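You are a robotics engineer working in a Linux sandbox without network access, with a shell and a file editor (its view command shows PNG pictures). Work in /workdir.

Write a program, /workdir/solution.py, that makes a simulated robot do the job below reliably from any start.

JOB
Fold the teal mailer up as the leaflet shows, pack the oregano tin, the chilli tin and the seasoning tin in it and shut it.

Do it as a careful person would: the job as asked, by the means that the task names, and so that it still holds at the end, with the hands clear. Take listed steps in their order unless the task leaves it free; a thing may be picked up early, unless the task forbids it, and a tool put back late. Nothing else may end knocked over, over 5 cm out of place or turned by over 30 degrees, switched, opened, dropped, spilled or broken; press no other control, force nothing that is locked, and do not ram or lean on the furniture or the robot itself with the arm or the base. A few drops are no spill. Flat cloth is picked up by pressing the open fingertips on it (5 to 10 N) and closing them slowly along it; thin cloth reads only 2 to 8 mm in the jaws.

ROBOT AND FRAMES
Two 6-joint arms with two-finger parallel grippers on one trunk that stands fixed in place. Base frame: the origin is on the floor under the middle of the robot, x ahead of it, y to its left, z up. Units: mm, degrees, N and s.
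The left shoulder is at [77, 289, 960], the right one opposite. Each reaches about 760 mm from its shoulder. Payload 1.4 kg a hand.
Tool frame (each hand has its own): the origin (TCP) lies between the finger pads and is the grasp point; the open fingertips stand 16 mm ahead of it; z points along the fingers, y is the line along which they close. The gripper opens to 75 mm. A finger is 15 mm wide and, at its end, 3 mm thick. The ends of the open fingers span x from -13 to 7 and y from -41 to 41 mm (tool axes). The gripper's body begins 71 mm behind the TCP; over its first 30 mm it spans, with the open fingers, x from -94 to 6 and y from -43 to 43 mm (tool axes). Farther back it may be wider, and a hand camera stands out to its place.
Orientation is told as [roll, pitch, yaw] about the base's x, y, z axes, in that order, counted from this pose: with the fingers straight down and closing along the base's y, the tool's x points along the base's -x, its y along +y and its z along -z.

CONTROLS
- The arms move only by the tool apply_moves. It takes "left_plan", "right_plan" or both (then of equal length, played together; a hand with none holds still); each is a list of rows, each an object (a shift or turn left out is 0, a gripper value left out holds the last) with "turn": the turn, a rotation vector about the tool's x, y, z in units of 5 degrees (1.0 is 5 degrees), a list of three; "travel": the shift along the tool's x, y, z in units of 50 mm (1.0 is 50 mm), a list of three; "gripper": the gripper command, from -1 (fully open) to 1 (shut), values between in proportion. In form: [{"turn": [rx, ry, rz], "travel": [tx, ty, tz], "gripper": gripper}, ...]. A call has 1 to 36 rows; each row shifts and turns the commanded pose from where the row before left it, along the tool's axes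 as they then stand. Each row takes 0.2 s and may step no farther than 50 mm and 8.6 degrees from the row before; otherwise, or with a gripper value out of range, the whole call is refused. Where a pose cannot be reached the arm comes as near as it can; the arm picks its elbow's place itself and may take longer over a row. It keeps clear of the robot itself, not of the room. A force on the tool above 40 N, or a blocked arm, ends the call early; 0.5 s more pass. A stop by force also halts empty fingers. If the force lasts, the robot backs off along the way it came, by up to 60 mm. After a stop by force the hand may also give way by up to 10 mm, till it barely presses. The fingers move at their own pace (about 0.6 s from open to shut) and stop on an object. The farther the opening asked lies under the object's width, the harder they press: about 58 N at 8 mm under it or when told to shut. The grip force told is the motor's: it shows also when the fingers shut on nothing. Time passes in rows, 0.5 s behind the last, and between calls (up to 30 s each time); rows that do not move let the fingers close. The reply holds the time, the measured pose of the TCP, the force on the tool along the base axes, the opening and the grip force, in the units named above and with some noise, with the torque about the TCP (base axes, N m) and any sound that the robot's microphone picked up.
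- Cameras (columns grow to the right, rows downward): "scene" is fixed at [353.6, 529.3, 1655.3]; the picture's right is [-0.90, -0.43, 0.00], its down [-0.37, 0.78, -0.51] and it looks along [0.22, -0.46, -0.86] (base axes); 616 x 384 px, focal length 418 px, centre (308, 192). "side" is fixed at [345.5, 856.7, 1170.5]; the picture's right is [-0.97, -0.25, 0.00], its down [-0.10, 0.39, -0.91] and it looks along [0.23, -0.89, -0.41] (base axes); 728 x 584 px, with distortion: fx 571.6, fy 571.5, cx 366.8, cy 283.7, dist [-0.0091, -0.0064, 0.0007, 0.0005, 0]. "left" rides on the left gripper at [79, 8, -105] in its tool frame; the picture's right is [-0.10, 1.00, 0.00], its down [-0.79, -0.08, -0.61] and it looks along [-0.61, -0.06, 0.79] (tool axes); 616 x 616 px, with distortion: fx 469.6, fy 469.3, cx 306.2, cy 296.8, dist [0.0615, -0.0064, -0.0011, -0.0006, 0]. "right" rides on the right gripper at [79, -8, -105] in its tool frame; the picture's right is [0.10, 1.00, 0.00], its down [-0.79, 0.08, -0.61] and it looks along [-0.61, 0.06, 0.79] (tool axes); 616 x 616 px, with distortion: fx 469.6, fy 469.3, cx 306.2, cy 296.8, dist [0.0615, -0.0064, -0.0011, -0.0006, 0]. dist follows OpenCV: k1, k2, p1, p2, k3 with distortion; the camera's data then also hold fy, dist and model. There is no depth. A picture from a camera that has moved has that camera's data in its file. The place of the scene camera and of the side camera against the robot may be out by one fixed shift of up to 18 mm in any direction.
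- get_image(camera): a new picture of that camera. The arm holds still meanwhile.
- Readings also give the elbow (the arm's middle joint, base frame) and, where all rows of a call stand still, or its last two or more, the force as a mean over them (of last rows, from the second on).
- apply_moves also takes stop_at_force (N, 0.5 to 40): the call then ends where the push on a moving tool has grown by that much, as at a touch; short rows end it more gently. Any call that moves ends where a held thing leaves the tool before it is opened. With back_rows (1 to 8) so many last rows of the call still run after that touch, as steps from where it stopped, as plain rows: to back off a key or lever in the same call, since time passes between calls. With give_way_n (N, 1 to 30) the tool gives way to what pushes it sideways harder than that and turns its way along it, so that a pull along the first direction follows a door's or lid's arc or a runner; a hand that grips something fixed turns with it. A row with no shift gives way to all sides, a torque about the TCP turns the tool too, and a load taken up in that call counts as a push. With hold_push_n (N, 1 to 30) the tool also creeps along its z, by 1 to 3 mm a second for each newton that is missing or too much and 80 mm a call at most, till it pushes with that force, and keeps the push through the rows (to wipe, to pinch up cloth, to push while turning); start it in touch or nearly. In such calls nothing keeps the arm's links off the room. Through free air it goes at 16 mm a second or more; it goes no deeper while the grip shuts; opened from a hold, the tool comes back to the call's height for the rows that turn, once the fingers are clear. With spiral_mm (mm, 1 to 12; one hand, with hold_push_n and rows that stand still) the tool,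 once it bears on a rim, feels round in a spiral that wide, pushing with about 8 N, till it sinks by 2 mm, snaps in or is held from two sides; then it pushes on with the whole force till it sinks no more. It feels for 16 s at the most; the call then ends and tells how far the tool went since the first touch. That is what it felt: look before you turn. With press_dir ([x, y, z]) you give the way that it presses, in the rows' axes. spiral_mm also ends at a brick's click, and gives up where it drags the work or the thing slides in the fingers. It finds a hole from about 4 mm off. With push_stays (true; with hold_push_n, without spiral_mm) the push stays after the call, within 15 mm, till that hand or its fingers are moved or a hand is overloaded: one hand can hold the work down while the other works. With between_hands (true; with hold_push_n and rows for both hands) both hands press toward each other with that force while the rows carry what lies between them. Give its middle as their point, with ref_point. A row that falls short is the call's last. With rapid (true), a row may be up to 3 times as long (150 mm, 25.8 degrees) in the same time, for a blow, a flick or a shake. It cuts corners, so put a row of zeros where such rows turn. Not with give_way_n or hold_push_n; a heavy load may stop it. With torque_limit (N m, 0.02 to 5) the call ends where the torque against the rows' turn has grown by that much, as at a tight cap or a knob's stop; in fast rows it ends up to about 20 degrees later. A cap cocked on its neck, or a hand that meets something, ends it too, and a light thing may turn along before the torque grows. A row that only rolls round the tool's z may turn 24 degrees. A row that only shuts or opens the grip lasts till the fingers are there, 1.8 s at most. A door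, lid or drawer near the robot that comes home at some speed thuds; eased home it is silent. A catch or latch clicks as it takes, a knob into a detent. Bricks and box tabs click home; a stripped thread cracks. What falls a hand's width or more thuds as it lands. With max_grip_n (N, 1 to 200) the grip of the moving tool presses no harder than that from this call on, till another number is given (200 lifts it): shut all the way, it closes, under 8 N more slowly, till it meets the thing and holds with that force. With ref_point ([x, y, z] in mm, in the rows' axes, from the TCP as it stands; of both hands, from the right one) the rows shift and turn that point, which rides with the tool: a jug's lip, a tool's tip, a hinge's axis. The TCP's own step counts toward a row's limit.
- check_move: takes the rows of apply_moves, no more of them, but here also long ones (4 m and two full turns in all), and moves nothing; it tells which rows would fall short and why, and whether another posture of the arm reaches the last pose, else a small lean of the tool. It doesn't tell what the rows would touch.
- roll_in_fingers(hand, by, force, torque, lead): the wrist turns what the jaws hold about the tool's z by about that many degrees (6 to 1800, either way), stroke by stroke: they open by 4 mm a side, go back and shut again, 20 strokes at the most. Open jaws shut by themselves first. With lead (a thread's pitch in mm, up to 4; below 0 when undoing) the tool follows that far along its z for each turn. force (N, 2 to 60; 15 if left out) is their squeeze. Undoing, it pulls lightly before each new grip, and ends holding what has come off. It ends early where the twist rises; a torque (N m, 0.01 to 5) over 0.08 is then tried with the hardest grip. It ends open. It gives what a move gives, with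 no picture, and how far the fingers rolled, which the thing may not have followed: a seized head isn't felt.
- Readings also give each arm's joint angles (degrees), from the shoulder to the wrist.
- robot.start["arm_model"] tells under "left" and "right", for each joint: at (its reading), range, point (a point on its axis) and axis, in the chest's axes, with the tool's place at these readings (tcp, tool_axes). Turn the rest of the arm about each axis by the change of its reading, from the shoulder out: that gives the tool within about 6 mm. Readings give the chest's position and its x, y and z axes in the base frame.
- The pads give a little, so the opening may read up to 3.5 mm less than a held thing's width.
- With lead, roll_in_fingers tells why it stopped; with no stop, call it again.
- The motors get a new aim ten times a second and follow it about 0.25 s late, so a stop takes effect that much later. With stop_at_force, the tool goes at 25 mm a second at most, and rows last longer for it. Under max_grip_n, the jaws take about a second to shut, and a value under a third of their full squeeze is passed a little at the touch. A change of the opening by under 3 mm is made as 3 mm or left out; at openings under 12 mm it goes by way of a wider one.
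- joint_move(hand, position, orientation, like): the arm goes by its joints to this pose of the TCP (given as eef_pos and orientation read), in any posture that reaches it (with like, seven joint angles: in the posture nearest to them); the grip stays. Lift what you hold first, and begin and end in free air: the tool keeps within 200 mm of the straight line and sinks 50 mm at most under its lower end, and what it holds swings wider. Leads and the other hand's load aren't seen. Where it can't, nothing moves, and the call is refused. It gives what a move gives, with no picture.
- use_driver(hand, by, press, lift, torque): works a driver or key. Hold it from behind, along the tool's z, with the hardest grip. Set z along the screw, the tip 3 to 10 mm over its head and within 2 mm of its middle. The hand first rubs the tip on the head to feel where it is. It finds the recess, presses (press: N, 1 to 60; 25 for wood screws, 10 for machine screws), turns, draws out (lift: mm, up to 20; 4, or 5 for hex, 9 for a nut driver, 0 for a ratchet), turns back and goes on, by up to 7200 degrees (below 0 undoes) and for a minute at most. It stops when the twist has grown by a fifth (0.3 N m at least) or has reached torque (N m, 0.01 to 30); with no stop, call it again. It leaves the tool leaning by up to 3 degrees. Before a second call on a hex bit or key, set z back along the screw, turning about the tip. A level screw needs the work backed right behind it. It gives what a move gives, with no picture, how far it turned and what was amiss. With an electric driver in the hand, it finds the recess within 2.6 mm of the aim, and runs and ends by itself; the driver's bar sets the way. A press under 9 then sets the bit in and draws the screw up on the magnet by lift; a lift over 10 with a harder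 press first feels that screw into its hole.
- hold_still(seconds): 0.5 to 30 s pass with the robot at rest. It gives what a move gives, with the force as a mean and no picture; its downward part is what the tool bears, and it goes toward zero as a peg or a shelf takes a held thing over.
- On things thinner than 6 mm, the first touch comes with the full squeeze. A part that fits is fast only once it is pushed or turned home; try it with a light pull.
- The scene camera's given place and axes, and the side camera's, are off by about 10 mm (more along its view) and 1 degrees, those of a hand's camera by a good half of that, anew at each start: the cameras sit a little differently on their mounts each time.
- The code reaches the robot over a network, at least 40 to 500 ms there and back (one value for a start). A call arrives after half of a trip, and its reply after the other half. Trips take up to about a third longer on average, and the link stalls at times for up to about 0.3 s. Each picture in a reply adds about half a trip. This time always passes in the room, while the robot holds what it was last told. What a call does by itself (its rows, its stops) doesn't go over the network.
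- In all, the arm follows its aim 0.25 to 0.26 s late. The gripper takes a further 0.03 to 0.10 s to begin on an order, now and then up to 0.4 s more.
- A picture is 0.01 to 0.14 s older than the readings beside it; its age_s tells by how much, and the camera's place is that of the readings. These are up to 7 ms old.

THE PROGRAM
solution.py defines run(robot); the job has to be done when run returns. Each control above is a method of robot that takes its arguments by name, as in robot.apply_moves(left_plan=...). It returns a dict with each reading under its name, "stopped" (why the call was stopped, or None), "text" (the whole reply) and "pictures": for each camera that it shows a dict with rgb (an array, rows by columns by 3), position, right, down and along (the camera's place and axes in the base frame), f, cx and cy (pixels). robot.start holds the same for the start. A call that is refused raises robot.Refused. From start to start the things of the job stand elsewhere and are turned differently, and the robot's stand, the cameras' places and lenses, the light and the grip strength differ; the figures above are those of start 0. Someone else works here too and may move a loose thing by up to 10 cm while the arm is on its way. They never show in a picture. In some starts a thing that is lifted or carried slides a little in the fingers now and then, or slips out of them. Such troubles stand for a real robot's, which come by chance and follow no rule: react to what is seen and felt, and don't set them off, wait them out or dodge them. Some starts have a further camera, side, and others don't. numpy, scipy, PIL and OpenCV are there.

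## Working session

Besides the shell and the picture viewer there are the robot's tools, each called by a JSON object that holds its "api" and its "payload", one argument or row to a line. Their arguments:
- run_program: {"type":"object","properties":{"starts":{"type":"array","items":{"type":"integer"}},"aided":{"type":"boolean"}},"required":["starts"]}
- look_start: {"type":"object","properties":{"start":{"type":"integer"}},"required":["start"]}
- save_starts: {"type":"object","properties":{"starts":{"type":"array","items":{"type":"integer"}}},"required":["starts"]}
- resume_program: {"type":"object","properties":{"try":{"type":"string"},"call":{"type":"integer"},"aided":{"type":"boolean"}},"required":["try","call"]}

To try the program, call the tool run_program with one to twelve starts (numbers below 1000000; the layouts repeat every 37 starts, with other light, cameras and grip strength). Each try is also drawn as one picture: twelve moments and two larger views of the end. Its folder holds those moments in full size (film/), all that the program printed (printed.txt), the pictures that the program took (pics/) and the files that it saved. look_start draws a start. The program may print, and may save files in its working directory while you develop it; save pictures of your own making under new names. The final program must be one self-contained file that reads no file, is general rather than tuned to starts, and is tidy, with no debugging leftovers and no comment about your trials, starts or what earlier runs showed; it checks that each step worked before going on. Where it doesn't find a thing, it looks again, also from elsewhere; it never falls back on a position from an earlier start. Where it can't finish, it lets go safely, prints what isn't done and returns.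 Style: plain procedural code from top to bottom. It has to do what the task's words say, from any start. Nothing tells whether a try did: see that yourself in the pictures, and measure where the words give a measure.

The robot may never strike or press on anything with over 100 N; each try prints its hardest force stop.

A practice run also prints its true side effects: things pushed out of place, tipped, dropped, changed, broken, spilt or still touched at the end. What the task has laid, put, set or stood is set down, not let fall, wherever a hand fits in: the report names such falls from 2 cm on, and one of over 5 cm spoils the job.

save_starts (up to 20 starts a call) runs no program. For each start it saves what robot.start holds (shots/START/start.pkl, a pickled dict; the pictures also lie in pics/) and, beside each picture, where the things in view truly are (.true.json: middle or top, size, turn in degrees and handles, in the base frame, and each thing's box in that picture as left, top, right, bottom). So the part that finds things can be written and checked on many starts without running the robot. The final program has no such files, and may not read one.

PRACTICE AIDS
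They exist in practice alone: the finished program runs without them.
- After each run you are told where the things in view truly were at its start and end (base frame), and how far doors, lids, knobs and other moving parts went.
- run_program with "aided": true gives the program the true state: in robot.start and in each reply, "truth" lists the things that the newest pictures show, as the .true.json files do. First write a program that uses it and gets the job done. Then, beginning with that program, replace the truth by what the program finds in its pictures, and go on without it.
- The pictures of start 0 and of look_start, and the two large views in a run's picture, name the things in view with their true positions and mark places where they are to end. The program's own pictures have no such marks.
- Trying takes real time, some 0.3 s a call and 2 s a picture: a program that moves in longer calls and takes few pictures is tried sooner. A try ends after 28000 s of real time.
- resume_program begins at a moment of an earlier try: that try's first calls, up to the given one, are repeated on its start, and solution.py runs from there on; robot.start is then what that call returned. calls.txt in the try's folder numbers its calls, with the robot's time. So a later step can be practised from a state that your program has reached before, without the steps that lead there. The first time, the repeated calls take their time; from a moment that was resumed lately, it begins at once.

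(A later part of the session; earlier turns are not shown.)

```bash
cd /workdir && cat src/f_sides.py src/x_debug.py exp/all.py exp/full.py
```

```text
# ---------------------------------------------------------------- the ears and the side walls

def holding_path(point, axes):
    """Where a hand that grips a wall at a point comes from, where it is, and where it aims when it presses down."""
    return [step_to(point + 60 * Z, axes), step_to(point, axes), step_to(point - 50 * axes[:, 2] * (1, 1, 0), axes)]


def gripping_path(hand, wall):
    """How a hand takes the front wall, there also upright, or the side wall at its own end."""
    s = -SIDE[hand]
    if wall == 'side':
        return holding_path(A(95 * s, -18, 40), tool_axes(lean(Y, 36), -Y))
    x, slant = (62, 32) if wall == 'front' else (30, 5)
    return holding_path(A(x * s, -59, 38), tool_axes(lean(-s * X, slant), s * X))


def follow_holder():
    """Takes the mailer's place from where the hand that holds it has got to."""
    hand, point, axes, force = S['holder']
    tip, now = tip_now(hand, force=-force * Z)
    spin, (origin, F) = turn_of(now @ axes.T)[2], mailer_frame()
    S['place'] = np.r_[(origin + F @ (tip - Rz(spin) @ point))[:2], S['place'][2] + spin]
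    S['rest'] = reading(hand)


def grip_wall(hand, wall):
    """Takes a standing wall between the fingers; the other hand then lets go of the mailer."""
    path = gripping_path(hand, wall)
    point, axes = path[1]['point'], path[1]['axes']
    if 'holder' in S:
        make_way(hand, [path])
    for _ in range(4):
        top = point if wall == 'side' else on('front', {}, point[0], -112, CARD / 2) * (1, 1, 0) + point[2] * Z
        place = S['place']
        hover(hand, top + 60 * Z, axes, opening(40))
        if 'holder' not in S and look(hand, slack=(2., .7)) and apart(S['place'], place) > 14:
            continue
        sweep({hand: [step_to(top, axes, rows=5), step_to(point, axes, opening(16), rows=4), step_to(point, axes, SHUT, rows=4)]})
        if 6 < S['reply'][hand + '_width'] < 13 if wall == 'side' else S['reply'][hand + '_width'] < 6:
            break
        sweep({hand: [step_to(point, axes, opening(40), rows=4), step_to(point + 60 * Z, axes)]})
        look_side(hand, {'front': 3.})
    else:
        raise GiveUp('the %s wall cannot be gripped' % wall)
    miss = (tip_now(hand)[0] - point) * (1, 1, 0)
    if 'holder' in S:
        drop_wall()
    S['holder'] = hand, point + miss - miss @ axes[:, 1] * axes[:, 1], axes, 0
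    S['angles']['front'] = 90
    follow_holder()


def press_down(force, lift=0.):
    """Presses the held mailer on the table, or lifts it."""
    hand, point, axes, before = S['holder']
    sweep({hand: [step_to(point + lift * Z, axes, rows=4, force=-press * Z) for press in (min(force, before), force)]})
    S['holder'] = hand, point, axes, force
    if not lift:
        follow_holder()


def carry(place):
    """Slides the held mailer to a new place."""
    hand, point, axes, _ = S['holder']
    press_down(0, 5)
    count = int(apart(S['place'], place) / 25) + 1
    move({hand: [(*in_room(point + 5 * Z, axes, place=way), None, 2) for way in np.linspace(S['place'], place, count + 1)[1:]]})
    S['place'] = np.array(place, float)
    press_down(3)


def drop_wall():
    """Lets go of the wall that is held."""
    press_down(0)
    hand, point, axes, _ = S.pop('holder')
    del S['rest']
    sweep({hand: [step_to(point, axes, opening(34), rows=3), step_to(point + 45 * Z - 10 * axes[:, 2], axes)]})


def make_way(hand, plans, then=()):
    """Slides the held mailer to where a hand can best follow one of these plans and, if it can be, the next; tells which."""
    holder, point, axes, _ = S['holder']
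    places = np.r_[S['place'][None], PLACES]
    held = {holder: holding_path(point, axes)}
    base = fitness(places, held)
    here = base[0]
    for share in (.2, .4, .6, .8):
        base = np.minimum(base, fitness(S['place'] + share * (places - S['place']), held) + 12 - min(here, 0))
    liking = 7 * (np.arange(len(places)) == 0) - .012 * apart(places, S['place']) + .6 * np.clip(reach(hand, places, then), 0, 12)
    scores = [np.minimum(np.minimum(base, reach(hand, places, plan)), 14) + liking for plan in plans]
    which, where = np.unravel_index(np.argmax(scores), (len(plans), len(places)))
    LOG('make_way', hand, which, places[where], '%.1f' % (scores[which][where] - liking[where]), __import__('inspect').stack()[1].function)
    if where:
        park(OTHER[holder])
        carry(places[where])
        look_side(OTHER[holder], {})
    return which


def take_hold(wall, stopgap):
    """Takes a wall in the left hand; where there is no room for that, another grip moves the mailer first."""
    path = gripping_path('left', wall)
    if reach('left', S['place'][None], path)[0] < 0:
        grip_wall(*stopgap)
        make_way('left', [path])
        if stopgap[0] == 'left':
            drop_wall()
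    grip_wall('left', wall)


def look_side(hand, free, guesses=({},)):
    """Looks down on the hand's own end of the mailer."""
    inspect(hand, A(-70 * SIDE[hand], 10, 40), A(.3 * SIDE[hand], .25, -.9), {'back': 3., 'lid': 4., **free}, guesses, (3., 1.2))


# The hand's rake, slew and slant at -10, 40, 90 and 150 degrees of an ear, when it is upright and when it lies low.
EAR_POSTURES = {'front': ([(0, 18, 20)] * 4, [(0, -38, 46), (0, -35, 46), (0, -15, 46), (0, 3, 46)]),
                'back': ([(12, 18, 28), (6, 14, 28), (14, 10, 24), (22, 0, 12)], [(0, 5, 46), (0, 0, 46), (3, -28, 46), (22, -35, 28)])}


def ear_path(hand, wall, angles, low, rest=-48):
    """The way of a fingertip on the outer face of an ear that springs toward an angle of rest."""
    s, name = -SIDE[hand], wall + ' ear ' + hand[0].upper()
    path = []
    for angle in angles:
        rake, slew, slant = (np.interp(angle, (-10, 40, 90, 150), column) for column in zip(*EAR_POSTURES[wall][low]))
        axes = Rx(rake) @ Rz(s * slew) @ tool_axes(lean(-s * X, slant), -Y if low else -s * X)
        normal = inward(name, {wall: 88, name: angle})
        point = on(name, {wall: 88, name: angle}, *((132 * s, 82) if wall == 'back' else (135 * s, -82)), -1.5)
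        path.append(step_to(point, axes, SHUT, 2, np.clip((angle - rest) / 22, 0, .8 + abs(angle) / 55) * normal, TIP + 5 * X * np.clip(3 * axes[:, 0] @ normal, -1, 1)))
    return path


def beside(hand, w, height=0.):
    """A waypoint moved out to the hand's own side, clear of the ears and wings."""
    return {**w, 'point': A(-190 * SIDE[hand], w['point'][1], w['point'][2] + height), 'force': np.zeros(3), 'rows': 1}


def fold_ear(hand, wall, end):
    """Folds an ear far in and holds it there, so that it springs back to about square."""
    name = wall + ' ear ' + hand[0].upper()
    start = S['angles'][name] if S['angles'][name] > 40 else -13

    def plans(low):
        way_in = ear_path(hand, wall, (min(start - 25, 55),), low, start)
        way_out = ear_path(hand, wall, np.linspace(end, 60, 5), low, 85)
        return ([beside(hand, way_in[0], 70), beside(hand, way_in[0])] + way_in, ear_path(hand, wall, np.linspace(start + 8, end, 10 if start < 40 else 6), low, start - 15),
                way_out + [beside(hand, way_out[-1]), beside(hand, way_out[-1], 70)])

    way_in, path, way_out = plans(make_way(hand, [sum(plans(low), []) for low in (False, True)]))
    press_down(14)
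    hover(hand, way_in[0]['point'], way_in[0]['axes'], SHUT, way_in[0]['at'])
    braced(hand, way_in)
    swing(hand, path, 6)
    call('hold_still', seconds=5)
    braced(hand, way_out)
    S['angles'][name] = 88


def roll_path(hand, y=-22, shut=False):
    """The way of the fingers that raise a side wall and roll it over: one follows the inner wall, one backs the outer."""
    s, side = -SIDE[hand], hand[0].upper()
    stages = np.array([(10, 4, 52), (25, 12, 52), (38, 20, 50), (51, 27, 48), (64, 34, 46), (77, 42, 44), (88, 52, 40), (90, 70, 32),
                       (90, 88, 23), (90, 105, 15), (90, 122, 9), (90, 138, 4), (90, 153, 1), (90, 167, 0)], float)
    path = []
    for outer, roll, slope in stages:
        angles = {'outer ' + side: outer, 'top ' + side: roll / 2, 'inner ' + side: roll / 2}
        point, normal = on('inner ' + side, angles, 211 * s, y, -1), inward('inner ' + side, angles)
        width = np.interp(outer, (38, 64), (0, 0 if shut else 60)) if outer < 80 else (103 - s * point[0]) / cos(slope)
        axes = Rx(np.interp(slope, (5, 35), (12, 0))) @ tool_axes(lean(-s * X, slope), -Y)
        force = (1.2 + roll / 45) * normal
        force -= s * X * max(0, 220 + s * np.cross(point - 98 * s * X, force)[1]) / 60 * (roll > 80)
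        path.append(step_to(point, axes, opening(width), 2, force, fingertip(axes, width, -s * X)))
    return path


def lift_side(hand):
    """Goes under the side wall while the other hand lifts the mailer, and bends it up far enough to stay off the table."""
    s, path = -SIDE[hand], roll_path(hand, shut=True)[:5]
    under = [step_to((x * s, -26, z), path[0]['axes'], SHUT, rows) for x, z, rows in ((262, 70, 1), (258, 8, 1), (216, 6, 4))]
    make_way(hand, [under + path])
    hover(hand, under[0]['point'], under[0]['axes'])
    press_down(0, 34)
    sweep({hand: under})
    press_down(12)
    swing(hand, path, 6)
    braced(hand, [step_to(w['point'], w['axes'], rows=2) for w in path[:0:-1]] + [step_to((255 * s, -22, 60), path[0]['axes'])])


def nudging_path(hand, angles, x=124):
    """The way of a fingertip behind a wing of the lid, while the back wall has these angles."""
    s = -SIDE[hand]
    return [step_to(on('wing ' + hand[0].upper(), {'back': back}, x * s, 195, -2), tool_axes(lean(-s * X, 50), -Y), SHUT, 2, at=TIP + 5 * X) for back in angles]


def right_back_wall(hand, end):
    """Swings the back wall upright by pushing on a wing of the lid from behind."""
    start = S['angles']['back']
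    make_way(hand, [nudging_path(hand, (70, end)) + nudging_path(hand, [start - 14], 175)], sum(rolling_plans(hand), []))
    press_down(12)
    w = nudging_path(hand, [start - 14], 175)[0]
    hover(hand, w['point'], w['axes'])
    braced(hand, nudging_path(hand, (start - 14, start, 90, (90 + end) / 2, end, end, (90 + end) / 2, 90, 80, 70)) + nudging_path(hand, [70], 180))


def rolling_plans(hand):
    """The way to a side wall, the way that rolls it over, and its end.  A wall that has curled is raised from behind."""
    s, side, path = -SIDE[hand], hand[0].upper(), roll_path(hand)[1:]
    way_in = [step_to((x * s, -22, z), path[0]['axes'], SHUT, rows) for x, z, rows in ((255, 70, 1), (245, 40, 1), (200, 40, 3))]
    end = [step_to((85 * s, -22, z), path[-1]['axes'], opening(38)) for z in (5, 85)]
    if S['angles'].get('outer ' + side, 0) > 75:
        return end[1:] * 2, [], end
    if S['angles'].get('top ' + side, 0) + S['angles'].get('inner ' + side, 0) > 70:
        name, axes = 'outer ' + side, tool_axes(lean(-s * X, 40), -Y)
        path = [step_to(on(name, {name: angle}, 146 * s, -22, -1), axes, opening(70), 2, angle / 22 * inward(name, {name: angle}), fingertip(axes, 68, s * X))
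                for angle in np.linspace(S['angles'][name], 90, 5)] + path[-6:]
        way_in = [beside(hand, path[0], 40), beside(hand, path[0])]
    return way_in, path, end


def tabs_home():
    return S['heard'].count('click') > 1


def roll_side(hand):
    """Rolls the raised side wall over the ears, squeezes its tabs over their slots and strokes them in."""
    s, (way_in, path, end) = -SIDE[hand], rolling_plans(hand)
    at = lambda x, z, width, rows, down=0: step_to((x * s, -22, z), end[0]['axes'], opening(width), rows, -down * Z)
    make_way(hand, [way_in + path + end])
    press_down(12)
    hover(hand, way_in[0]['point'], way_in[0]['axes'], way_in[0]['grip'], way_in[0]['at'])
    braced(hand, way_in[1:])
    swing(hand, path, 7)
    for attempt in range(3):
        braced(hand, [at(85, 20, 38, 3), at(85, 7, 38, 5, 3 + 3 * attempt)])
        if tip_now(hand)[0][2] > 35:
            break
        for width in (22, 12, 0):
            braced(hand, [at(101 - max(width, 12) / 2, 8, width, 4)])
        if S['reply'][hand + '_width'] < 12:
            x = s * tip_now(hand)[0][0]
            for _ in range(3):
                if not tabs_home():
                    braced(hand, [at(x, 8, 18, 2), at(x, 28, 18, 4), at(x, 28, 10, 4)])
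                    braced(hand, [at(x, 8, 10, 8, 4)])
            break
    braced(hand, [at(95, max(tip_now(hand)[0][2], 8), 34, 3)])
    braced(hand, [at(96, 85, 34, 1)])


def seat_tabs(hand):
    """Presses on the top of a rolled side wall till its tabs are home."""
    axes, point = roll_path(hand)[-1]['axes'], A(-93.5 * SIDE[hand], -10, 66)
    hover(hand, point + 25 * Z, axes)
    braced(hand, [step_to(point + height * Z, axes, rows=4, force=-force * Z) for height, force in ((0, 0), (0, 16), (0, 16), (0, 0), (25, 0))])


def fold_ears(hand):
    """Folds in both ears at the hand's own end of the mailer, so far that the side wall can rise beside them."""
    ears = {wall: wall + ' ear ' + hand[0].upper() for wall in ('front', 'back')}
    ends, least = {'front': 156, 'back': 152}, {'front': 85, 'back': 76}
    for attempt in range(7):
        wall = next((wall for wall in ears if S['angles'][ears[wall]] < least[wall] - 3 * (attempt > 3)), None)
        if wall is None:
            return
        fold_ear(hand, wall, ends[wall])
        ends[wall] = min(ends[wall] + 5, 166)
        look_side(hand, {**dict.fromkeys(ears.values(), 6.), ears[wall]: 8.}, [{ears[wall]: angle} for angle in (0, 45, 70, 90)])
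    raise GiveUp('the %s ears do not stay in' % hand)


def build_side(hand):
    """Rolls the side wall at the hand's own end over the ears, with the back wall upright so that its ear stays under it."""
    side = hand[0].upper()
    outer, top, inner = (name + side for name in ('outer ', 'top ', 'inner '))
    free, rolled = dict.fromkeys((outer, top, inner), 6.), lambda *angles: dict(zip((outer, top, inner), angles))
    S['heard'], nudges, seatings = '', 0, 0
    for _ in range(12):
        if S['angles'].get(outer, 0) < 14:
            fold_ears(hand)
            lift_side(hand)
            look_side(hand, {**free, 'front ear ' + side: 5.}, [rolled(0, 0, 0), rolled(20, 4, 4), rolled(35, 8, 8)])
        elif S['angles']['back'] < 84 and nudges < 2:
            nudges += 1
            right_back_wall(hand, 100 + 5 * nudges)
            look_side(hand, {}, [{'back': angle} for angle in (75, 85, 92)])
        else:
            nudges = 0
            roll_side(hand)
            if not tabs_home():
                look_side(hand, free, [rolled(90, 80, 100), rolled(55, 25, 25), rolled(55, 45, 50), rolled(30, 8, 8)])
            if tabs_home() or S['angles'][outer] > 75:
                S['angles'].update({**rolled(90, 80, 100), 'front ear ' + side: 90, 'back ear ' + side: 90})
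                seat_tabs(hand)
                seatings += 1
                if tabs_home() or seatings > 2:
                    return
    raise GiveUp('the %s side wall does not lock' % hand)


import pickle, os, json
np.set_printoptions(precision=1, suppress=True, linewidth=220)
_LOG = open('log.txt', 'w')
DBG = {'n': 0, 'T': {}, 'pic': 0}
def LOG(*a): print(*a, file=_LOG, flush=True)
SHORT = {'front wall': 'front', 'back wall': 'back', 'lid': 'lid', 'tuck flap': 'tuck'}
for _w, _c in (('right', 'R'), ('left', 'L')):
    SHORT.update({_w + ' front ear': 'fe' + _c, _w + ' back ear': 'be' + _c, _w + ' outer wall': 'out' + _c, _w + ' wall top': 'top' + _c,
                  _w + ' inner wall': 'in' + _c, _w + ' lid wing': 'w' + _c, _w + ' wing': 'w' + _c})
def truth_line():
    T = DBG['T']; m = T.get('')
    if m is None: return ''
    return 'M%s y%.0f t%.0f ' % (np.int32(m['centre']), m['yaw'], m['tilt']) + ' '.join('%s%s%.0f' % (n, '=' if t['n'] == DBG['n'] else '~', t['now']) for n, t in sorted(T.items()) if 'now' in t and abs(t['now']) > 1.5)
class Spy:
    def __init__(self, robot):
        self.r = robot; self.start = robot.start; self.Refused = robot.Refused; self.note(robot.start)
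    def note(self, r):
        for t in r.get('truth', []):
            n = t['name'].replace('teal mailer', '').strip(); DBG['T'][SHORT.get(n, n)] = dict(t, n=DBG['n'])
    def __getattr__(self, name):
        def call(**k):
            with open('trace.pkl', 'ab') as f: pickle.dump((DBG['n'], {a: b for a, b in S.items() if a in ('aim', 'place', 'angles', 'holder', 'rest', 'tins')}), f)
            t = __import__('time').time(); r = getattr(self.r, name)(**k); DBG['wait'] = DBG.get('wait', 0) + __import__('time').time() - t
            DBG['n'] += 1; self.note(r)
            if name == 'apply_moves' and 'place' in S and not DBG.get('quiet'):
                F = mailer_frame()[1]; out = []; old = S['reply']; S['reply'] = r
                for h in HANDS:
                    if h + '_plan' in k: out.append('%s%s F%s w%.1f' % (h[0].upper(), tip_now(h, DBG.get('at', TIP))[0], (F.T @ A(*r[h + '_force'])).round(0), r[h + '_width']))
                S['reply'] = old
                bad = ' '.join(l for l in r['text'].split('\n') if 'reach' in l or 'stopped' in l or 'sound' in l or 'heard' in l or 'click' in l)
                LOG('#%d t%.0f' % (DBG['n'], r['time']), *out, '|', truth_line(), bad[:200])
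            elif 'heard' in r['text']: LOG('#%d' % DBG['n'], name, [l for l in r['text'].split('\n') if 'heard' in l])
            return r
        return call
def overlay(view, fit=None, k=0, text=''):
    pic, eye, axes, _ = view
    im = np.ascontiguousarray(pic['rgb'][:, :, ::-1]).copy()
    place, angles = (fit['place'], fit['angles']) if fit else (S['place'], S['angles'])
    if fit: eye, axes = fit['cameras'][k]
    o, F = mailer_frame(place)
    e = visible_edges(pic, F.T @ (eye - o), F.T @ axes, angles); off, found, hidden = find_edges(pic, e, 3)
    for uv, of, f, hd in zip(e['uv'], off, found, hidden):
        cv2.circle(im, tuple(np.int32(uv * 16)), 22, (0, 255, 0) if f and abs(of) < 1.5 else (255, 128, 0) if hd else (0, 0, 255), -1, cv2.LINE_AA, 4)
    cv2.putText(im, text, (4, im.shape[0] - 8), 0, .55, (0, 0, 0), 3); cv2.putText(im, text, (4, im.shape[0] - 8), 0, .55, (255, 255, 255), 1)
    return im
def save_state(tag):
    pickle.dump({k: v for k, v in S.items() if k not in ('robot', 'reply')}, open('state_%s.pkl' % tag, 'wb')); LOG('STATE', tag, 'call', DBG['n'])
def load_state(robot, path, n=0):
    DBG['n'] = n; begin(Spy(robot)); S.update(pickle.load(open(path, 'rb')))
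    if 'pose' in vars(robot): robot.pose = dict(S['aim']); DBG['follow'] = 1
def load_at(robot, run, n):
    import glob
    folder = glob.glob('/workdir/runs/%s*' % run)[0]
    load_state(robot, max(glob.glob(folder + '/state_*.pkl'), key=os.path.getmtime), n)
    f = open(folder + '/trace.pkl', 'rb')
    while True:
        k, small = pickle.load(f)
        if k == n: break
    S.pop('holder', 0), S.pop('rest', 0), S.update(small); save_state('loaded')
def show(*cams):
    if not DBG.get('show'): return
    for c in cams: S['robot'].get_image(camera=c)
    LOG('#%d pic' % DBG['n'], cams, truth_line())
def SEEN(views, fit, *more):
    pickle.dump({'views': [({k: a for k, a in v[0].items() if k not in ('teal', 'light', 'card', 'robot', 'rgb')}, *v[1:]) for v in views], 'jpgs': [cv2.imencode('.jpg', v[0]['rgb'][..., ::-1], [1, 97, cv2.IMWRITE_JPEG_SAMPLING_FACTOR, cv2.IMWRITE_JPEG_SAMPLING_FACTOR_444])[1] for v in views], 'place': S['place'], 'more': more,
                 'truth': {n: t['now'] for n, t in DBG['T'].items() if 'now' in t}, 'by': [f.function for f in __import__('inspect').stack()[2:6]], 'fit': fit}, open('look_%03d.pkl' % DBG['n'], 'wb'))
    for k, v in enumerate(views):
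        cv2.imwrite('fit_%03d_%d.jpg' % (DBG['n'], k), overlay(v, fit, k, '#%d %d/%d' % (DBG['n'], fit['good'], fit['seen'])))
    o, F = mailer_frame()
    LOG('#%d look %d/%d m%d' % (DBG['n'], fit['good'], fit['seen'], fit.get('mismatch', 0)), np.r_[(F.T @ A(*(fit['place'] - S['place'])[:2], 0))[:2], fit['place'][2] - S['place'][2]], 'sd', fit['place doubt'],
        ' '.join('%s=%.0f(%.1f)' % (n, fit['angles'][n], d) for n, d in fit['doubt'].items()), '|', truth_line())
def regauge():
    shift = np.mean([S['error'][h][18:20] for h in HANDS], 0)
    for h in HANDS: S['error'][h][18:20] -= shift
    S['place'][:2] -= shift
def refind(cams):
    views = [snap(c) for c in cams]
    _, x, y, yaw = match_blank(views, S['place'][:2], 60, S['place'][2] + np.arange(-30, 31, 2), 4.)
    fit = fit_mailer(views, A(x, y, yaw), S['angles']); SEEN(views, fit); S['place'] = fit['place']
def truth_room(tray, leaflet, edge):
    n = int(2 * GRID[1] / CELL) + 1; free = np.ones((n, n), np.uint8)
    P = lambda xy: np.int32((xy - GRID[0] + GRID[1]) / CELL)
    cv2.fillPoly(free, [P(placed(A(*tray), np.array([[60, 125], [60, -125], [-60, -125], [-60, 125.]])))], 0)
    free[:, P(A(leaflet, 0))[0]:] = 0; free[P(A(0, 560))[1]:] = 0
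    set_room(free == 0, CELLS[..., 0] > leaflet); S['edge'] = edge
def overview(hand='left'):
    c = placed(S['place'], A(0, 50)[None])[0]
    out = unit(np.r_[c - shoulder(hand)[:2], 0]); R = tool_axes(lean(out, 25), -out)
    fly(hand, np.r_[c, TABLE + 190], R, SHUT); refind([hand])
def truth_angles():
    names = {'fe': 'front ear ', 'be': 'back ear ', 'out': 'outer ', 'top': 'top ', 'in': 'inner ', 'w': 'wing '}
    for n, t in DBG['T'].items():
        if 'now' in t: S['angles'][n if n in PANELS else names[n[:-1]] + n[-1]] = t['now']
def DRAW(views):
    layers = []
    for own in views.values():
        for pic, eye, axes, _ in own:
            im = top_view(pic, eye, axes, pic['rgb'][..., ::-1], *GRID, CELL, TABLE); ok = top_view(pic, eye, axes, 1 - pic['robot'], *GRID, CELL, TABLE) > .99
            im[~ok] = np.nan; layers.append(im)
    import warnings; warnings.simplefilter('ignore')
    im = np.nan_to_num(np.nanmedian(layers, 0)); im[S['room'][0] == 0] = im[S['room'][0] == 0] * .6 + A(0, 0, 100); im[S['room'][1] == 0] = im[S['room'][1] == 0] * .6 + A(100, 0, 0)
    im[:, abs(CELLS[0, :, 0] - S['edge']) < 2] = (0, 255, 0); cv2.imwrite('map.png', np.uint8(im[::-1]))
def stages(robot, todo):
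    import time, traceback
    for name, step in todo:
        LOG('=====', name); t = time.time()
        try: step()
        except Exception as e:
            LOG('FAILED', name, repr(e)); print('FAILED', name, repr(e), '|', truth_line())
            if not isinstance(e, GiveUp): traceback.print_exc(file=_LOG); _LOG.flush()
            S['robot'].get_image(camera='scene'); return
        LOG('OK %s #%d %.0fs wait %.0f cpu %.0f' % (name, DBG['n'], time.time() - t, DBG.get('wait', 0), time.process_time())); save_state(name)
    print('DONE', truth_line())


def stage_list():
    return [('bearings', get_bearings), ('layout', lambda: lay_out(wall_plans())), ('back', raise_back_wall), ('front', raise_front_wall),
            ('gripF', lambda: take_hold('front', ('left', 'upright'))), ('earsR', lambda: fold_ears('right')), ('sideR', lambda: build_side('right')), ('gripR', lambda: grip_wall('right', 'side')),
            ('earsL', lambda: fold_ears('left')), ('sideL', lambda: build_side('left')), ('pack', pack), ('gripL', lambda: (park('right'), look_lid('left', {}), take_hold('side', ('right', 'side')))),
            ('wingR', lambda: square_wing('right')), ('gripR2', lambda: grip_wall('right', 'side')), ('wingL', lambda: square_wing('left')),
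            ('tuck', bend_tuck), ('shut', shut_lid)]


def go_on(robot, run, call, first, last='shut'):
    load_at(robot, run, call); from_stage(robot, first, last)


def from_stage(robot, first, last='shut'):
    todo = stage_list(); names = [n for n, _ in todo]
    stages(robot, todo[names.index(first):names.index(last) + 1])


def run(robot):
    begin(Spy(robot))
    stages(robot, stage_list())
```

```bash
cd /workdir; grep -h '^OK\|OK ' runs/063_start0/log.txt 2>/dev/null | head -30; ls runs/063_start0
```

```text
OK bearings #73 153s wait 131 cpu 18
OK layout #91 85s wait 206 cpu 28
OK back #135 242s wait 431 cpu 43
OK front #168 115s wait 538 cpu 49
OK gripF #171 11s wait 549 cpu 49
OK earsR #225 346s wait 875 cpu 67
OK sideR #282 359s wait 1219 cpu 82
OK gripR #286 32s wait 1250 cpu 84
OK earsL #334 244s wait 1480 cpu 97
OK sideL #384 255s wait 1727 cpu 106
OK pack #469 213s wait 1929 cpu 117
OK gripL #477 24s wait 1949 cpu 121
OK wingR #520 308s wait 2239 cpu 139
OK gripR2 #532 101s wait 2337 cpu 142
OK wingL #575 272s wait 2592 cpu 159
OK tuck #592 153s wait 2737 cpu 167
calls.txt
film
film.png
fit_059_0.jpg
fit_075_0.jpg
fit_079_0.jpg
fit_083_0.jpg
fit_087_0.jpg
fit_091_0.jpg
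fit_096_0.jpg
fit_100_0.jpg
fit_104_0.jpg
fit_111_0.jpg
fit_111_1.jpg
fit_134_0.jpg
fit_134_1.jpg
fit_140_0.jpg
fit_168_0.jpg
fit_168_1.jpg
fit_170_0.jpg
fit_179_0.jpg
fit_179_1.jpg
fit_198_0.jpg
fit_198_1.jpg
fit_206_0.jpg
fit_206_1.jpg
fit_225_0.jpg
fit_225_1.jpg
fit_233_0.jpg
fit_233_1.jpg
fit_247_0.jpg
fit_247_1.jpg
fit_254_0.jpg
fit_254_1.jpg
fit_305_0.jpg
fit_305_1.jpg
fit_315_0.jpg
fit_315_1.jpg
fit_334_0.jpg
fit_334_1.jpg
fit_344_0.jpg
fit_344_1.jpg
fit_358_0.jpg
fit_358_1.jpg
fit_393_0.jpg
fit_393_1.jpg
fit_399_0.jpg
fit_399_1.jpg
fit_474_0.jpg
fit_474_1.jpg
fit_476_0.jpg
fit_481_0.jpg
fit_481_1.jpg
fit_489_0.jpg
fit_489_1.jpg
fit_498_0.jpg
fit_498_1.jpg
fit_520_0.jpg
fit_520_1.jpg
fit_528_0.jpg
fit_528_1.jpg
fit_536_0.jpg
fit_536_1.jpg
fit_544_0.jpg
fit_544_1.jpg
fit_553_0.jpg
fit_553_1.jpg
fit_575_0.jpg
fit_575_1.jpg
fit_583_0.jpg
fit_583_1.jpg
fit_592_0.jpg
fit_592_1.jpg
fit_600_0.jpg
fit_600_1.jpg
fit_607_0.jpg
fit_607_1.jpg
fit_616_0.jpg
fit_618_0.jpg
fit_620_0.jpg
fit_622_0.jpg
log.txt
look_059.pkl
look_075.pkl
look_079.pkl
look_083.pkl
look_087.pkl
look_091.pkl
look_096.pkl
look_100.pkl
look_104.pkl
look_111.pkl
look_134.pkl
look_140.pkl
look_168.pkl
look_170.pkl
look_179.pkl
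look_198.pkl
look_206.pkl
look_225.pkl
look_233.pkl
look_247.pkl
look_254.pkl
look_305.pkl
look_315.pkl
look_334.pkl
look_344.pkl
look_358.pkl
look_393.pkl
look_399.pkl
look_474.pkl
look_476.pkl
look_481.pkl
look_489.pkl
look_498.pkl
look_520.pkl
look_528.pkl
look_536.pkl
look_544.pkl
look_553.pkl
look_575.pkl
look_583.pkl
look_592.pkl
look_600.pkl
look_607.pkl
look_616.pkl
look_618.pkl
look_620.pkl
look_622.pkl
map.png
pics
printed.txt
solution.py
state_back.pkl
state_bearings.pkl
state_earsL.pkl
state_earsR.pkl
state_front.pkl
state_gripF.pkl
state_gripL.pkl
state_gripR.pkl
state_gripR2.pkl
state_layout.pkl
state_m.pkl
state_pack.pkl
state_sideL.pkl
state_sideR.pkl
state_tuck.pkl
state_wingL.pkl
state_wingR.pkl
trace.pkl
```

```bash
cd /workdir && cat tools/m.sh; for s in 0 2 3 5 6 8 9; do echo "== $s $(grep 'OK tuck' runs/063_start$s/log.txt)"; done; for s in 0 5; do n=$(grep 'OK tuck' runs/063_start$s/log.txt | sed 's/.*#\([0-9]*\).*/\1/'); echo "== $s"; tools/m.sh 063_start$s $n 900 'lid|tuck|M|back|wL|wR' | cut -c1-230; done
```

```text
#!/bin/bash
# usage: m.sh RUN from to [regex of truth names to keep] -- moves between two call numbers
d=$(ls -d /workdir/runs/$1* | head -1)
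python3 - "$d" "$2" "$3" "${4:-.}" <<'P'
import sys,re
d,a,b,keep=sys.argv[1:]; n=0
for l in open(d+'/log.txt'):
    m=re.match(r'#(\d+)',l); n=int(m[1]) if m else n
    if int(a)<=n<=int(b):
        l=re.sub(r' sd \[[^]]*\]','',l.rstrip()); head,_,tail=l.partition('|')
        tail=re.sub(r'\w+[=~]-?\d+ ?',lambda m:m[0] if re.search(keep,m[0]) else '',tail); tail=re.sub(r'the commanded pose.*|\(the readings.*','',tail)
        if not re.search(keep,'M['): tail=re.sub(r'M\[.*?\] y-?\d+ t\d+ ','',tail)
        print(re.sub(r'\[ ','[',re.sub(r' +',' ',re.sub(r' t\d+ (?=[LR]\[)',' ',head)+tail)).replace('. ',' ').replace('.]',']')[:220])
P
== 0 OK tuck #592 153s wait 2737 cpu 167
== 2 OK tuck #589 159s wait 2870 cpu 172
== 3 OK tuck #593 158s wait 3047 cpu 183
== 5 OK tuck #574 161s wait 2929 cpu 170
== 6 OK tuck #623 157s wait 3014 cpu 181
== 8 OK tuck #614 155s wait 2858 cpu 174
== 9 OK tuck #640 160s wait 3284 cpu 190
== 0
#592 look 189/213 m664 [-3.8 -2.2 1.8] back=90(1.2) lid=-8(1.9) tuck=55(0.8) wing L=91(0.6) M[408 29 741] y-66 t0 back=91 lid=-10 tuck=56 wL=90 wR=88
OK tuck #592 153s wait 2737 cpu 167
STATE tuck call 592
===== shut
make_way left 0 [380 45 -67] 14.0 shut_lid
#593 L[-451.4 86.6 185.8] F[1 -3 0] w0.0 M[408 29 742] y-66 t0 back=91 lid=-10 tuck=56 wL~90 wR=88
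#594 R[96.5 -21.5 42.7] F[0 1 -3] w8.6 M[408 29 742] y-67 t1 back=91 lid=-10 tuck=56 wL~90 wR=88
#595 R[74.4 -43.1 43.7] F[-0 5 -3] w8.6 M[384 39 743] y-69 t1 back=91 lid=-10 tuck=56 wL~90 wR=88
#596 R[99.4 -23.9 41.6] F[-1 -2 2] w8.6 M[383 40 742] y-69 t0 back=91 lid=-10 tuck=56 wL~90 wR=88
#597 L[-117.3 -13.5 210.5] F[-5 -6 -4] w0.0 M[383 40 742] y-69 t0 back=91 lid=-10 tuck=56 wL=90 wR=88
#599 L[-118.1 32.1 224 ] F[2 7 1] w0.0 M[383 40 742] y-69 t0 back=91 lid=-10 tuck=56 wL=90 wR=88
#600 look 196/241 m606 [3.4 2 -1.6] back=89(0.6) lid=-8(0.9) M[383 40 742] y-69 t0 back=91 lid=-10 tuck=56 wL=90 wR=88
#601 R[95.4 -19.3 42 ] F[0 -0 -0] w8.6 M[384 40 742] y-69 t0 back=91 lid=-10 tuck=56 wL=90 wR=88
#602 R[96.4 -28.4 90.9] F[-0 -2 -2] w33.6 M[384 40 741] y-69 t0 back=91 lid=-10 tuck=56 wL=90 wR=88
#603 R[383.3 -234.6 183.4] F[-1 1 -1] w33.6 M[384 40 741] y-69 t0 back=91 lid=-10 tuck=56 wL=90 wR=88
#604 L[-92 -28.8 237.1] F[-0 2 1] w0.0 M[384 40 741] y-69 t0 back=91 lid=-10 tuck=56 wL=90 wR=88
#606 L[-70.6 28.6 289.1] F[-1 -5 -2] w0.0 M[384 40 741] y-69 t0 back=91 lid=-10 tuck=56 wL=90 wR=88
#607 look 261/310 m569 [-0.7 0 0.2] back=90(0.9) lid=-8(1.4) tuck=55(0.8) wing L=90(0.6) wing R=89(0.8) M[384 40 741] y-69 t0 back=91 lid=-10 tuck=56 wL=90 wR=88
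#608 L[22.1 82.3 236.6] F[-2 -0 0] w73.0 M[384 40 741] y-69 t0 back=91 lid=-10 tuck=56 wL=90 wR=88
#609 L[23 83.3 209.2] F[4 3 2] w73.0 M[384 40 741] y-69 t0 back=91 lid=-9 tuck=59 wL=90 wR=88
 aim [15 50.4 202.9] f 0.5 lag 2.1 [-3.1 3 -2.1]
#610 L[22.9 67.4 202.2] F[9 9 6] w73.0 M[384 40 741] y-69 t0 back=91 lid=-3 tuck=64 wL=90 wR=88
 aim [15 28.9 199.4] f 0.9 lag 1.0 [-2.9 -2.5 -1 ]
#611 L[22.1 44.5 189.2] F[5 5 4] w73.0 M[384 40 741] y-69 t0 back=91 lid=6 tuck=69 wL=90 wR=88
 aim [15 7.8 191.4] f 1.8 lag -1.3 [-2.1 -1 1.3]
#612 L[19.6 24 174.5] F[8 6 3] w73.0 M[383 40 741] y-69 t0 back=91 lid=15 tuck=71 wL=90 wR=88
 aim [15 -11.5 180.1] f 2.2 lag -1.6 [0.3 -0.3 1.6]
#613 L[19.8 5.5 160.1] F[-3 -2 0] w67.8 M[383 40 741] y-69 t0 back=91 lid=22 tuck=74 wL=90 wR=88
 aim [15 -28.4 164.7] f 2.2 lag 1.6 [0.1 -0.3 -1.6]
#614 L[18.9 -9.6 142.6] F[6 6 3] w63.7 M[384 40 741] y-69 t0 back=91 lid=31 tuck=76 wL=90 wR=88
 aim [15 -42.4 148.2] f 2.6 lag 2.3 [0.9 -1.6 -2.3]
#615 R[179.7 -92.1 241.9] F[-0 -5 -3] w0.0 M[384 40 741] y-69 t0 back=91 lid=31 tuck=77 wL=90 wR=88
#616 look 156/181 m164 [-4.8 -2.9 0.4] lid=34(0.3) tuck=76(1.2) M[384 40 741] y-69 t0 back=91 lid=31 tuck=77 wL=90 wR=88
STATE m call 616
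#617 L[22.6 -18.8 128.7] F[6 3 5] w53.1 M[382 40 741] y-69 t0 back=91 lid=41 tuck=86 wL=90 wR=88
#618 look 97/121 m108 [-0.4 -1.3 -0.4] lid=44(0.4) tuck=85(1.2) M[382 40 741] y-69 t0 back=91 lid=41 tuck=86 wL=90 wR=88
#619 L[19.1 -18.6 112 ] F[1 -0 1] w39.4 M[397 49 741] y-68 t0 back=91 lid=56 tuck=82 wL=90 wR=88
#620 look 81/130 m71 [-3.5 14.4 1.2] lid=58(0.5) tuck=84(1.5) M[397 49 741] y-68 t0 back=91 lid=56 tuck=82 wL=90 wR=88
#621 L[19 -11.7 112.4] F[3 0 2] w21.8 M[426 66 741] y-67 t0 back~91 lid=62 tuck=69 wL=90 wR=88
#622 look 85/131 m77 [-4.6 34.4 1 ] lid=64(0.5) tuck=72(2.1) M[426 66 741] y-67 t0 back~91 lid=62 tuck=69 wL=90 wR=88
FAILED shut Refused('1.005630639917855 is not a number from -1 to 1')
Traceback (most recent call last):
 File "solution.py", line 2057, in stages
 try: step()
 ~~~~^^
 File "solution.py", line 1928, in shut_lid
 w, entered = tuck_in()
 ~~~~~~~^^
 File "solution.py", line 1910, in tuck_in
 if not sweep({'left': path}):
 ~~~~~^^^^^^^^^^^^^^^^
 File "solution.py", line 587, in sweep
 return move({h: [(*bearing(h, *in_room(w['point'], w['axes'], w['at']), F @ w['force'], w['at'], True, F @ w['torque']), w['grip'], w['rows'])
 File "solution.py", line 561, in move
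 reply = call('apply_moves', **{h + '_plan': rows[h][first:first + size] for h in plans}, **options)
 File "solution.py", line 531, in call
 reply = getattr(S['robot'], control)(**arguments)
 File "solution.py", line 1973, in call
 t = __import__('time').time(); r = getattr(self.r, name)(**k); DBG['wait'] = DBG.get('wait', 0) + __import__('time').time() - t
 ~~~~~~~~~~~~~~~~~~~~~^^^^^
Refused: 1.005630639917855 is not a number from -1 to 1
== 5
#574 look 167/197 m717 [0.1 0.8 0.1] back=91(1.2) lid=-6(1.7) tuck=56(0.9) wing L=88(0.5) M[396 32 741] y-67 t0 back=91 lid=-5 tuck=55 wL=89 wR=88
OK tuck #574 161s wait 2929 cpu 170
STATE tuck call 574
===== shut
make_way left 0 [392.3 27.8 -67 ] 8.5 shut_lid
#575 R[94.1 -23.1 39.3] F[0 -1 -0] w8.9 M[396 32 742] y-67 t0 back=91 lid=-5 tuck=55 wL=89 wR=88
#576 R[96 -32.3 88.3] F[-2 6 -3] w33.8 M[396 32 741] y-67 t0 back=91 lid=-5 tuck=55 wL=89 wR=88
#577 R[358.7 -250.3 182.9] F[-3 -2 -1] w33.8 M[396 32 741] y-67 t0 back=91 lid=-5 tuck=55 wL=89 wR=88
#578 L[-91.8 -26.6 234.1] F[1 3 1] w0.0 M[396 32 741] y-67 t0 back=91 lid=-5 tuck=55 wL=89 wR=88
#580 L[-59.4 46.9 271.4] F[-3 -5 -2] w0.0 M[396 32 741] y-67 t0 back=91 lid=-5 tuck=55 wL=89 wR=88
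#581 look 271/335 m700 [-0.3 -1.1 -0.1] back=91(0.8) lid=-5(1.3) tuck=56(0.8) wing L=88(0.5) wing R=89(0.8) M[396 32 741] y-67 t0 back=91 lid=-5 tuck=55 wL=89 wR=88
 fly left size 45 lack 2 ends [30.1 22.5] ['hover', 'tuck_in', 'shut_lid']
#582 L[18.7 75.3 230.2] F[-11 -7 -7] w72.7 M[396 32 741] y-67 t0 back=91 lid=-5 tuck=55 wL=89 wR=88
#583 L[18.6 75.2 204.5] F[10 7 5] w72.7 M[396 32 741] y-67 t0 back=91 lid=-4 tuck=60 wL=89 wR=88
 aim [15 39.3 201.7] f 0.5 lag 0.2 [1.3 0.1 -0.2]
#584 L[19.5 59.2 195.8] F[1 2 1] w72.7 M[396 32 741] y-67 t0 back=91 tuck=64 wL=89 wR=88
 aim [15 19.9 197.2] f 0.8 lag -1.9 [0.2 -3.3 1.9]
#585 L[19.4 37.6 183.8] F[6 4 4] w72.7 M[396 32 741] y-67 t0 back=91 lid=11 tuck=66 wL=89 wR=88
 aim [15 0.9 188.8] f 1.1 lag -3.0 [0.4 -1.1 3 ]
#586 L[19.3 20.1 171.8] F[3 4 3] w72.7 M[396 32 741] y-67 t0 back=91 lid=18 tuck=66 wL=89 wR=88
 aim [15 -16.3 177.7] f 1.1 lag -1.5 [0.5 -1.5 1.5]
#587 L[19.1 2.6 158.2] F[1 2 2] w67.7 M[396 32 741] y-67 t0 back=91 lid=25 tuck=70 wL=89 wR=88
 aim [15 -31.4 163.1] f 1.0 lag 1.5 [0.6 -0.7 -1.5]
#588 L[19.5 -13.2 141.9] F[3 2 3] w62.6 M[396 32 741] y-67 t0 back=91 lid=32 tuck=74 wL=89 wR=88
 aim [15 -44 147.7] f 1.5 lag 2.3 [0.2 0 -2.3]
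#589 R[150.1 -79.5 222.4] F[-2 -7 -2] w0.0 M[396 32 741] y-67 t0 back=91 lid=32 tuck=74 wL=89 wR=88
#590 look 158/185 m232 [-2.5 -2.6 0.4] lid=32(0.2) tuck=74(0.9) M[396 32 741] y-67 t0 back=91 lid=32 tuck=74 wL=89 wR=88
STATE m call 590
#591 L[19.7 -18.5 125.5] F[3 2 4] w54.2 M[395 31 741] y-67 t0 back=91 lid=43 tuck=83 wL=89 wR=88
#592 look 110/138 m213 [-0.4 -0.9 -0.2] lid=43(0.4) tuck=83(1.1) M[395 31 741] y-67 t0 back=91 lid=43 tuck=83 wL=89 wR=88
#593 L[18 -18.2 111.1] F[3 0 2] w38.9 M[411 40 741] y-66 t0 back=91 lid=60 tuck=76 wL=88 wR=88
#594 look 115/148 m173 [-1.8 16.7 0.7] lid=59(0.4) tuck=77(1.3) M[411 40 741] y-66 t0 back=91 lid=60 tuck=76 wL=88 wR=88
#595 L[15.6 -6.1 110.4] F[1 0 2] w17.0 M[447 59 741] y-66 t0 back~91 lid=64 tuck=66 wL=88 wR=88
#596 look 110/140 m160 [-2.7 41.1 0.6] lid=64(0.5) tuck=67(1.7) M[447 59 741] y-66 t0 back~91 lid=64 tuck=65 wL=88 wR=88
FAILED shut Refused('1.0163042891869518 is not a number from -1 to 1')
Traceback (most recent call last):
 File "solution.py", line 2057, in stages
 try: step()
 ~~~~^^
 File "solution.py", line 1928, in shut_lid
 w, entered = tuck_in()
 ~~~~~~~^^
 File "solution.py", line 1910, in tuck_in
 if not sweep({'left': path}):
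 ~~~~~^^^^^^^^^^^^^^^^
 File "solution.py", line 587, in sweep
 return move({h: [(*bearing(h, *in_room(w['point'], w['axes'], w['at']), F @ w['force'], w['at'], True, F @ w['torque']), w['grip'], w['rows'])
 File "solution.py", line 561, in move
 reply = call('apply_moves', **{h + '_plan': rows[h][first:first + size] for h in plans}, **options)
 File "solution.py", line 531, in call
 reply = getattr(S['robot'], control)(**arguments)
 File "solution.py", line 1973, in call
 t = __import__('time').time(); r = getattr(self.r, name)(**k); DBG['wait'] = DBG.get('wait', 0) + __import__('time').time() - t
 ~~~~~~~~~~~~~~~~~~~~~^^^^^
Refused: 1.0163042891869518 is not a number from -1 to 1
```

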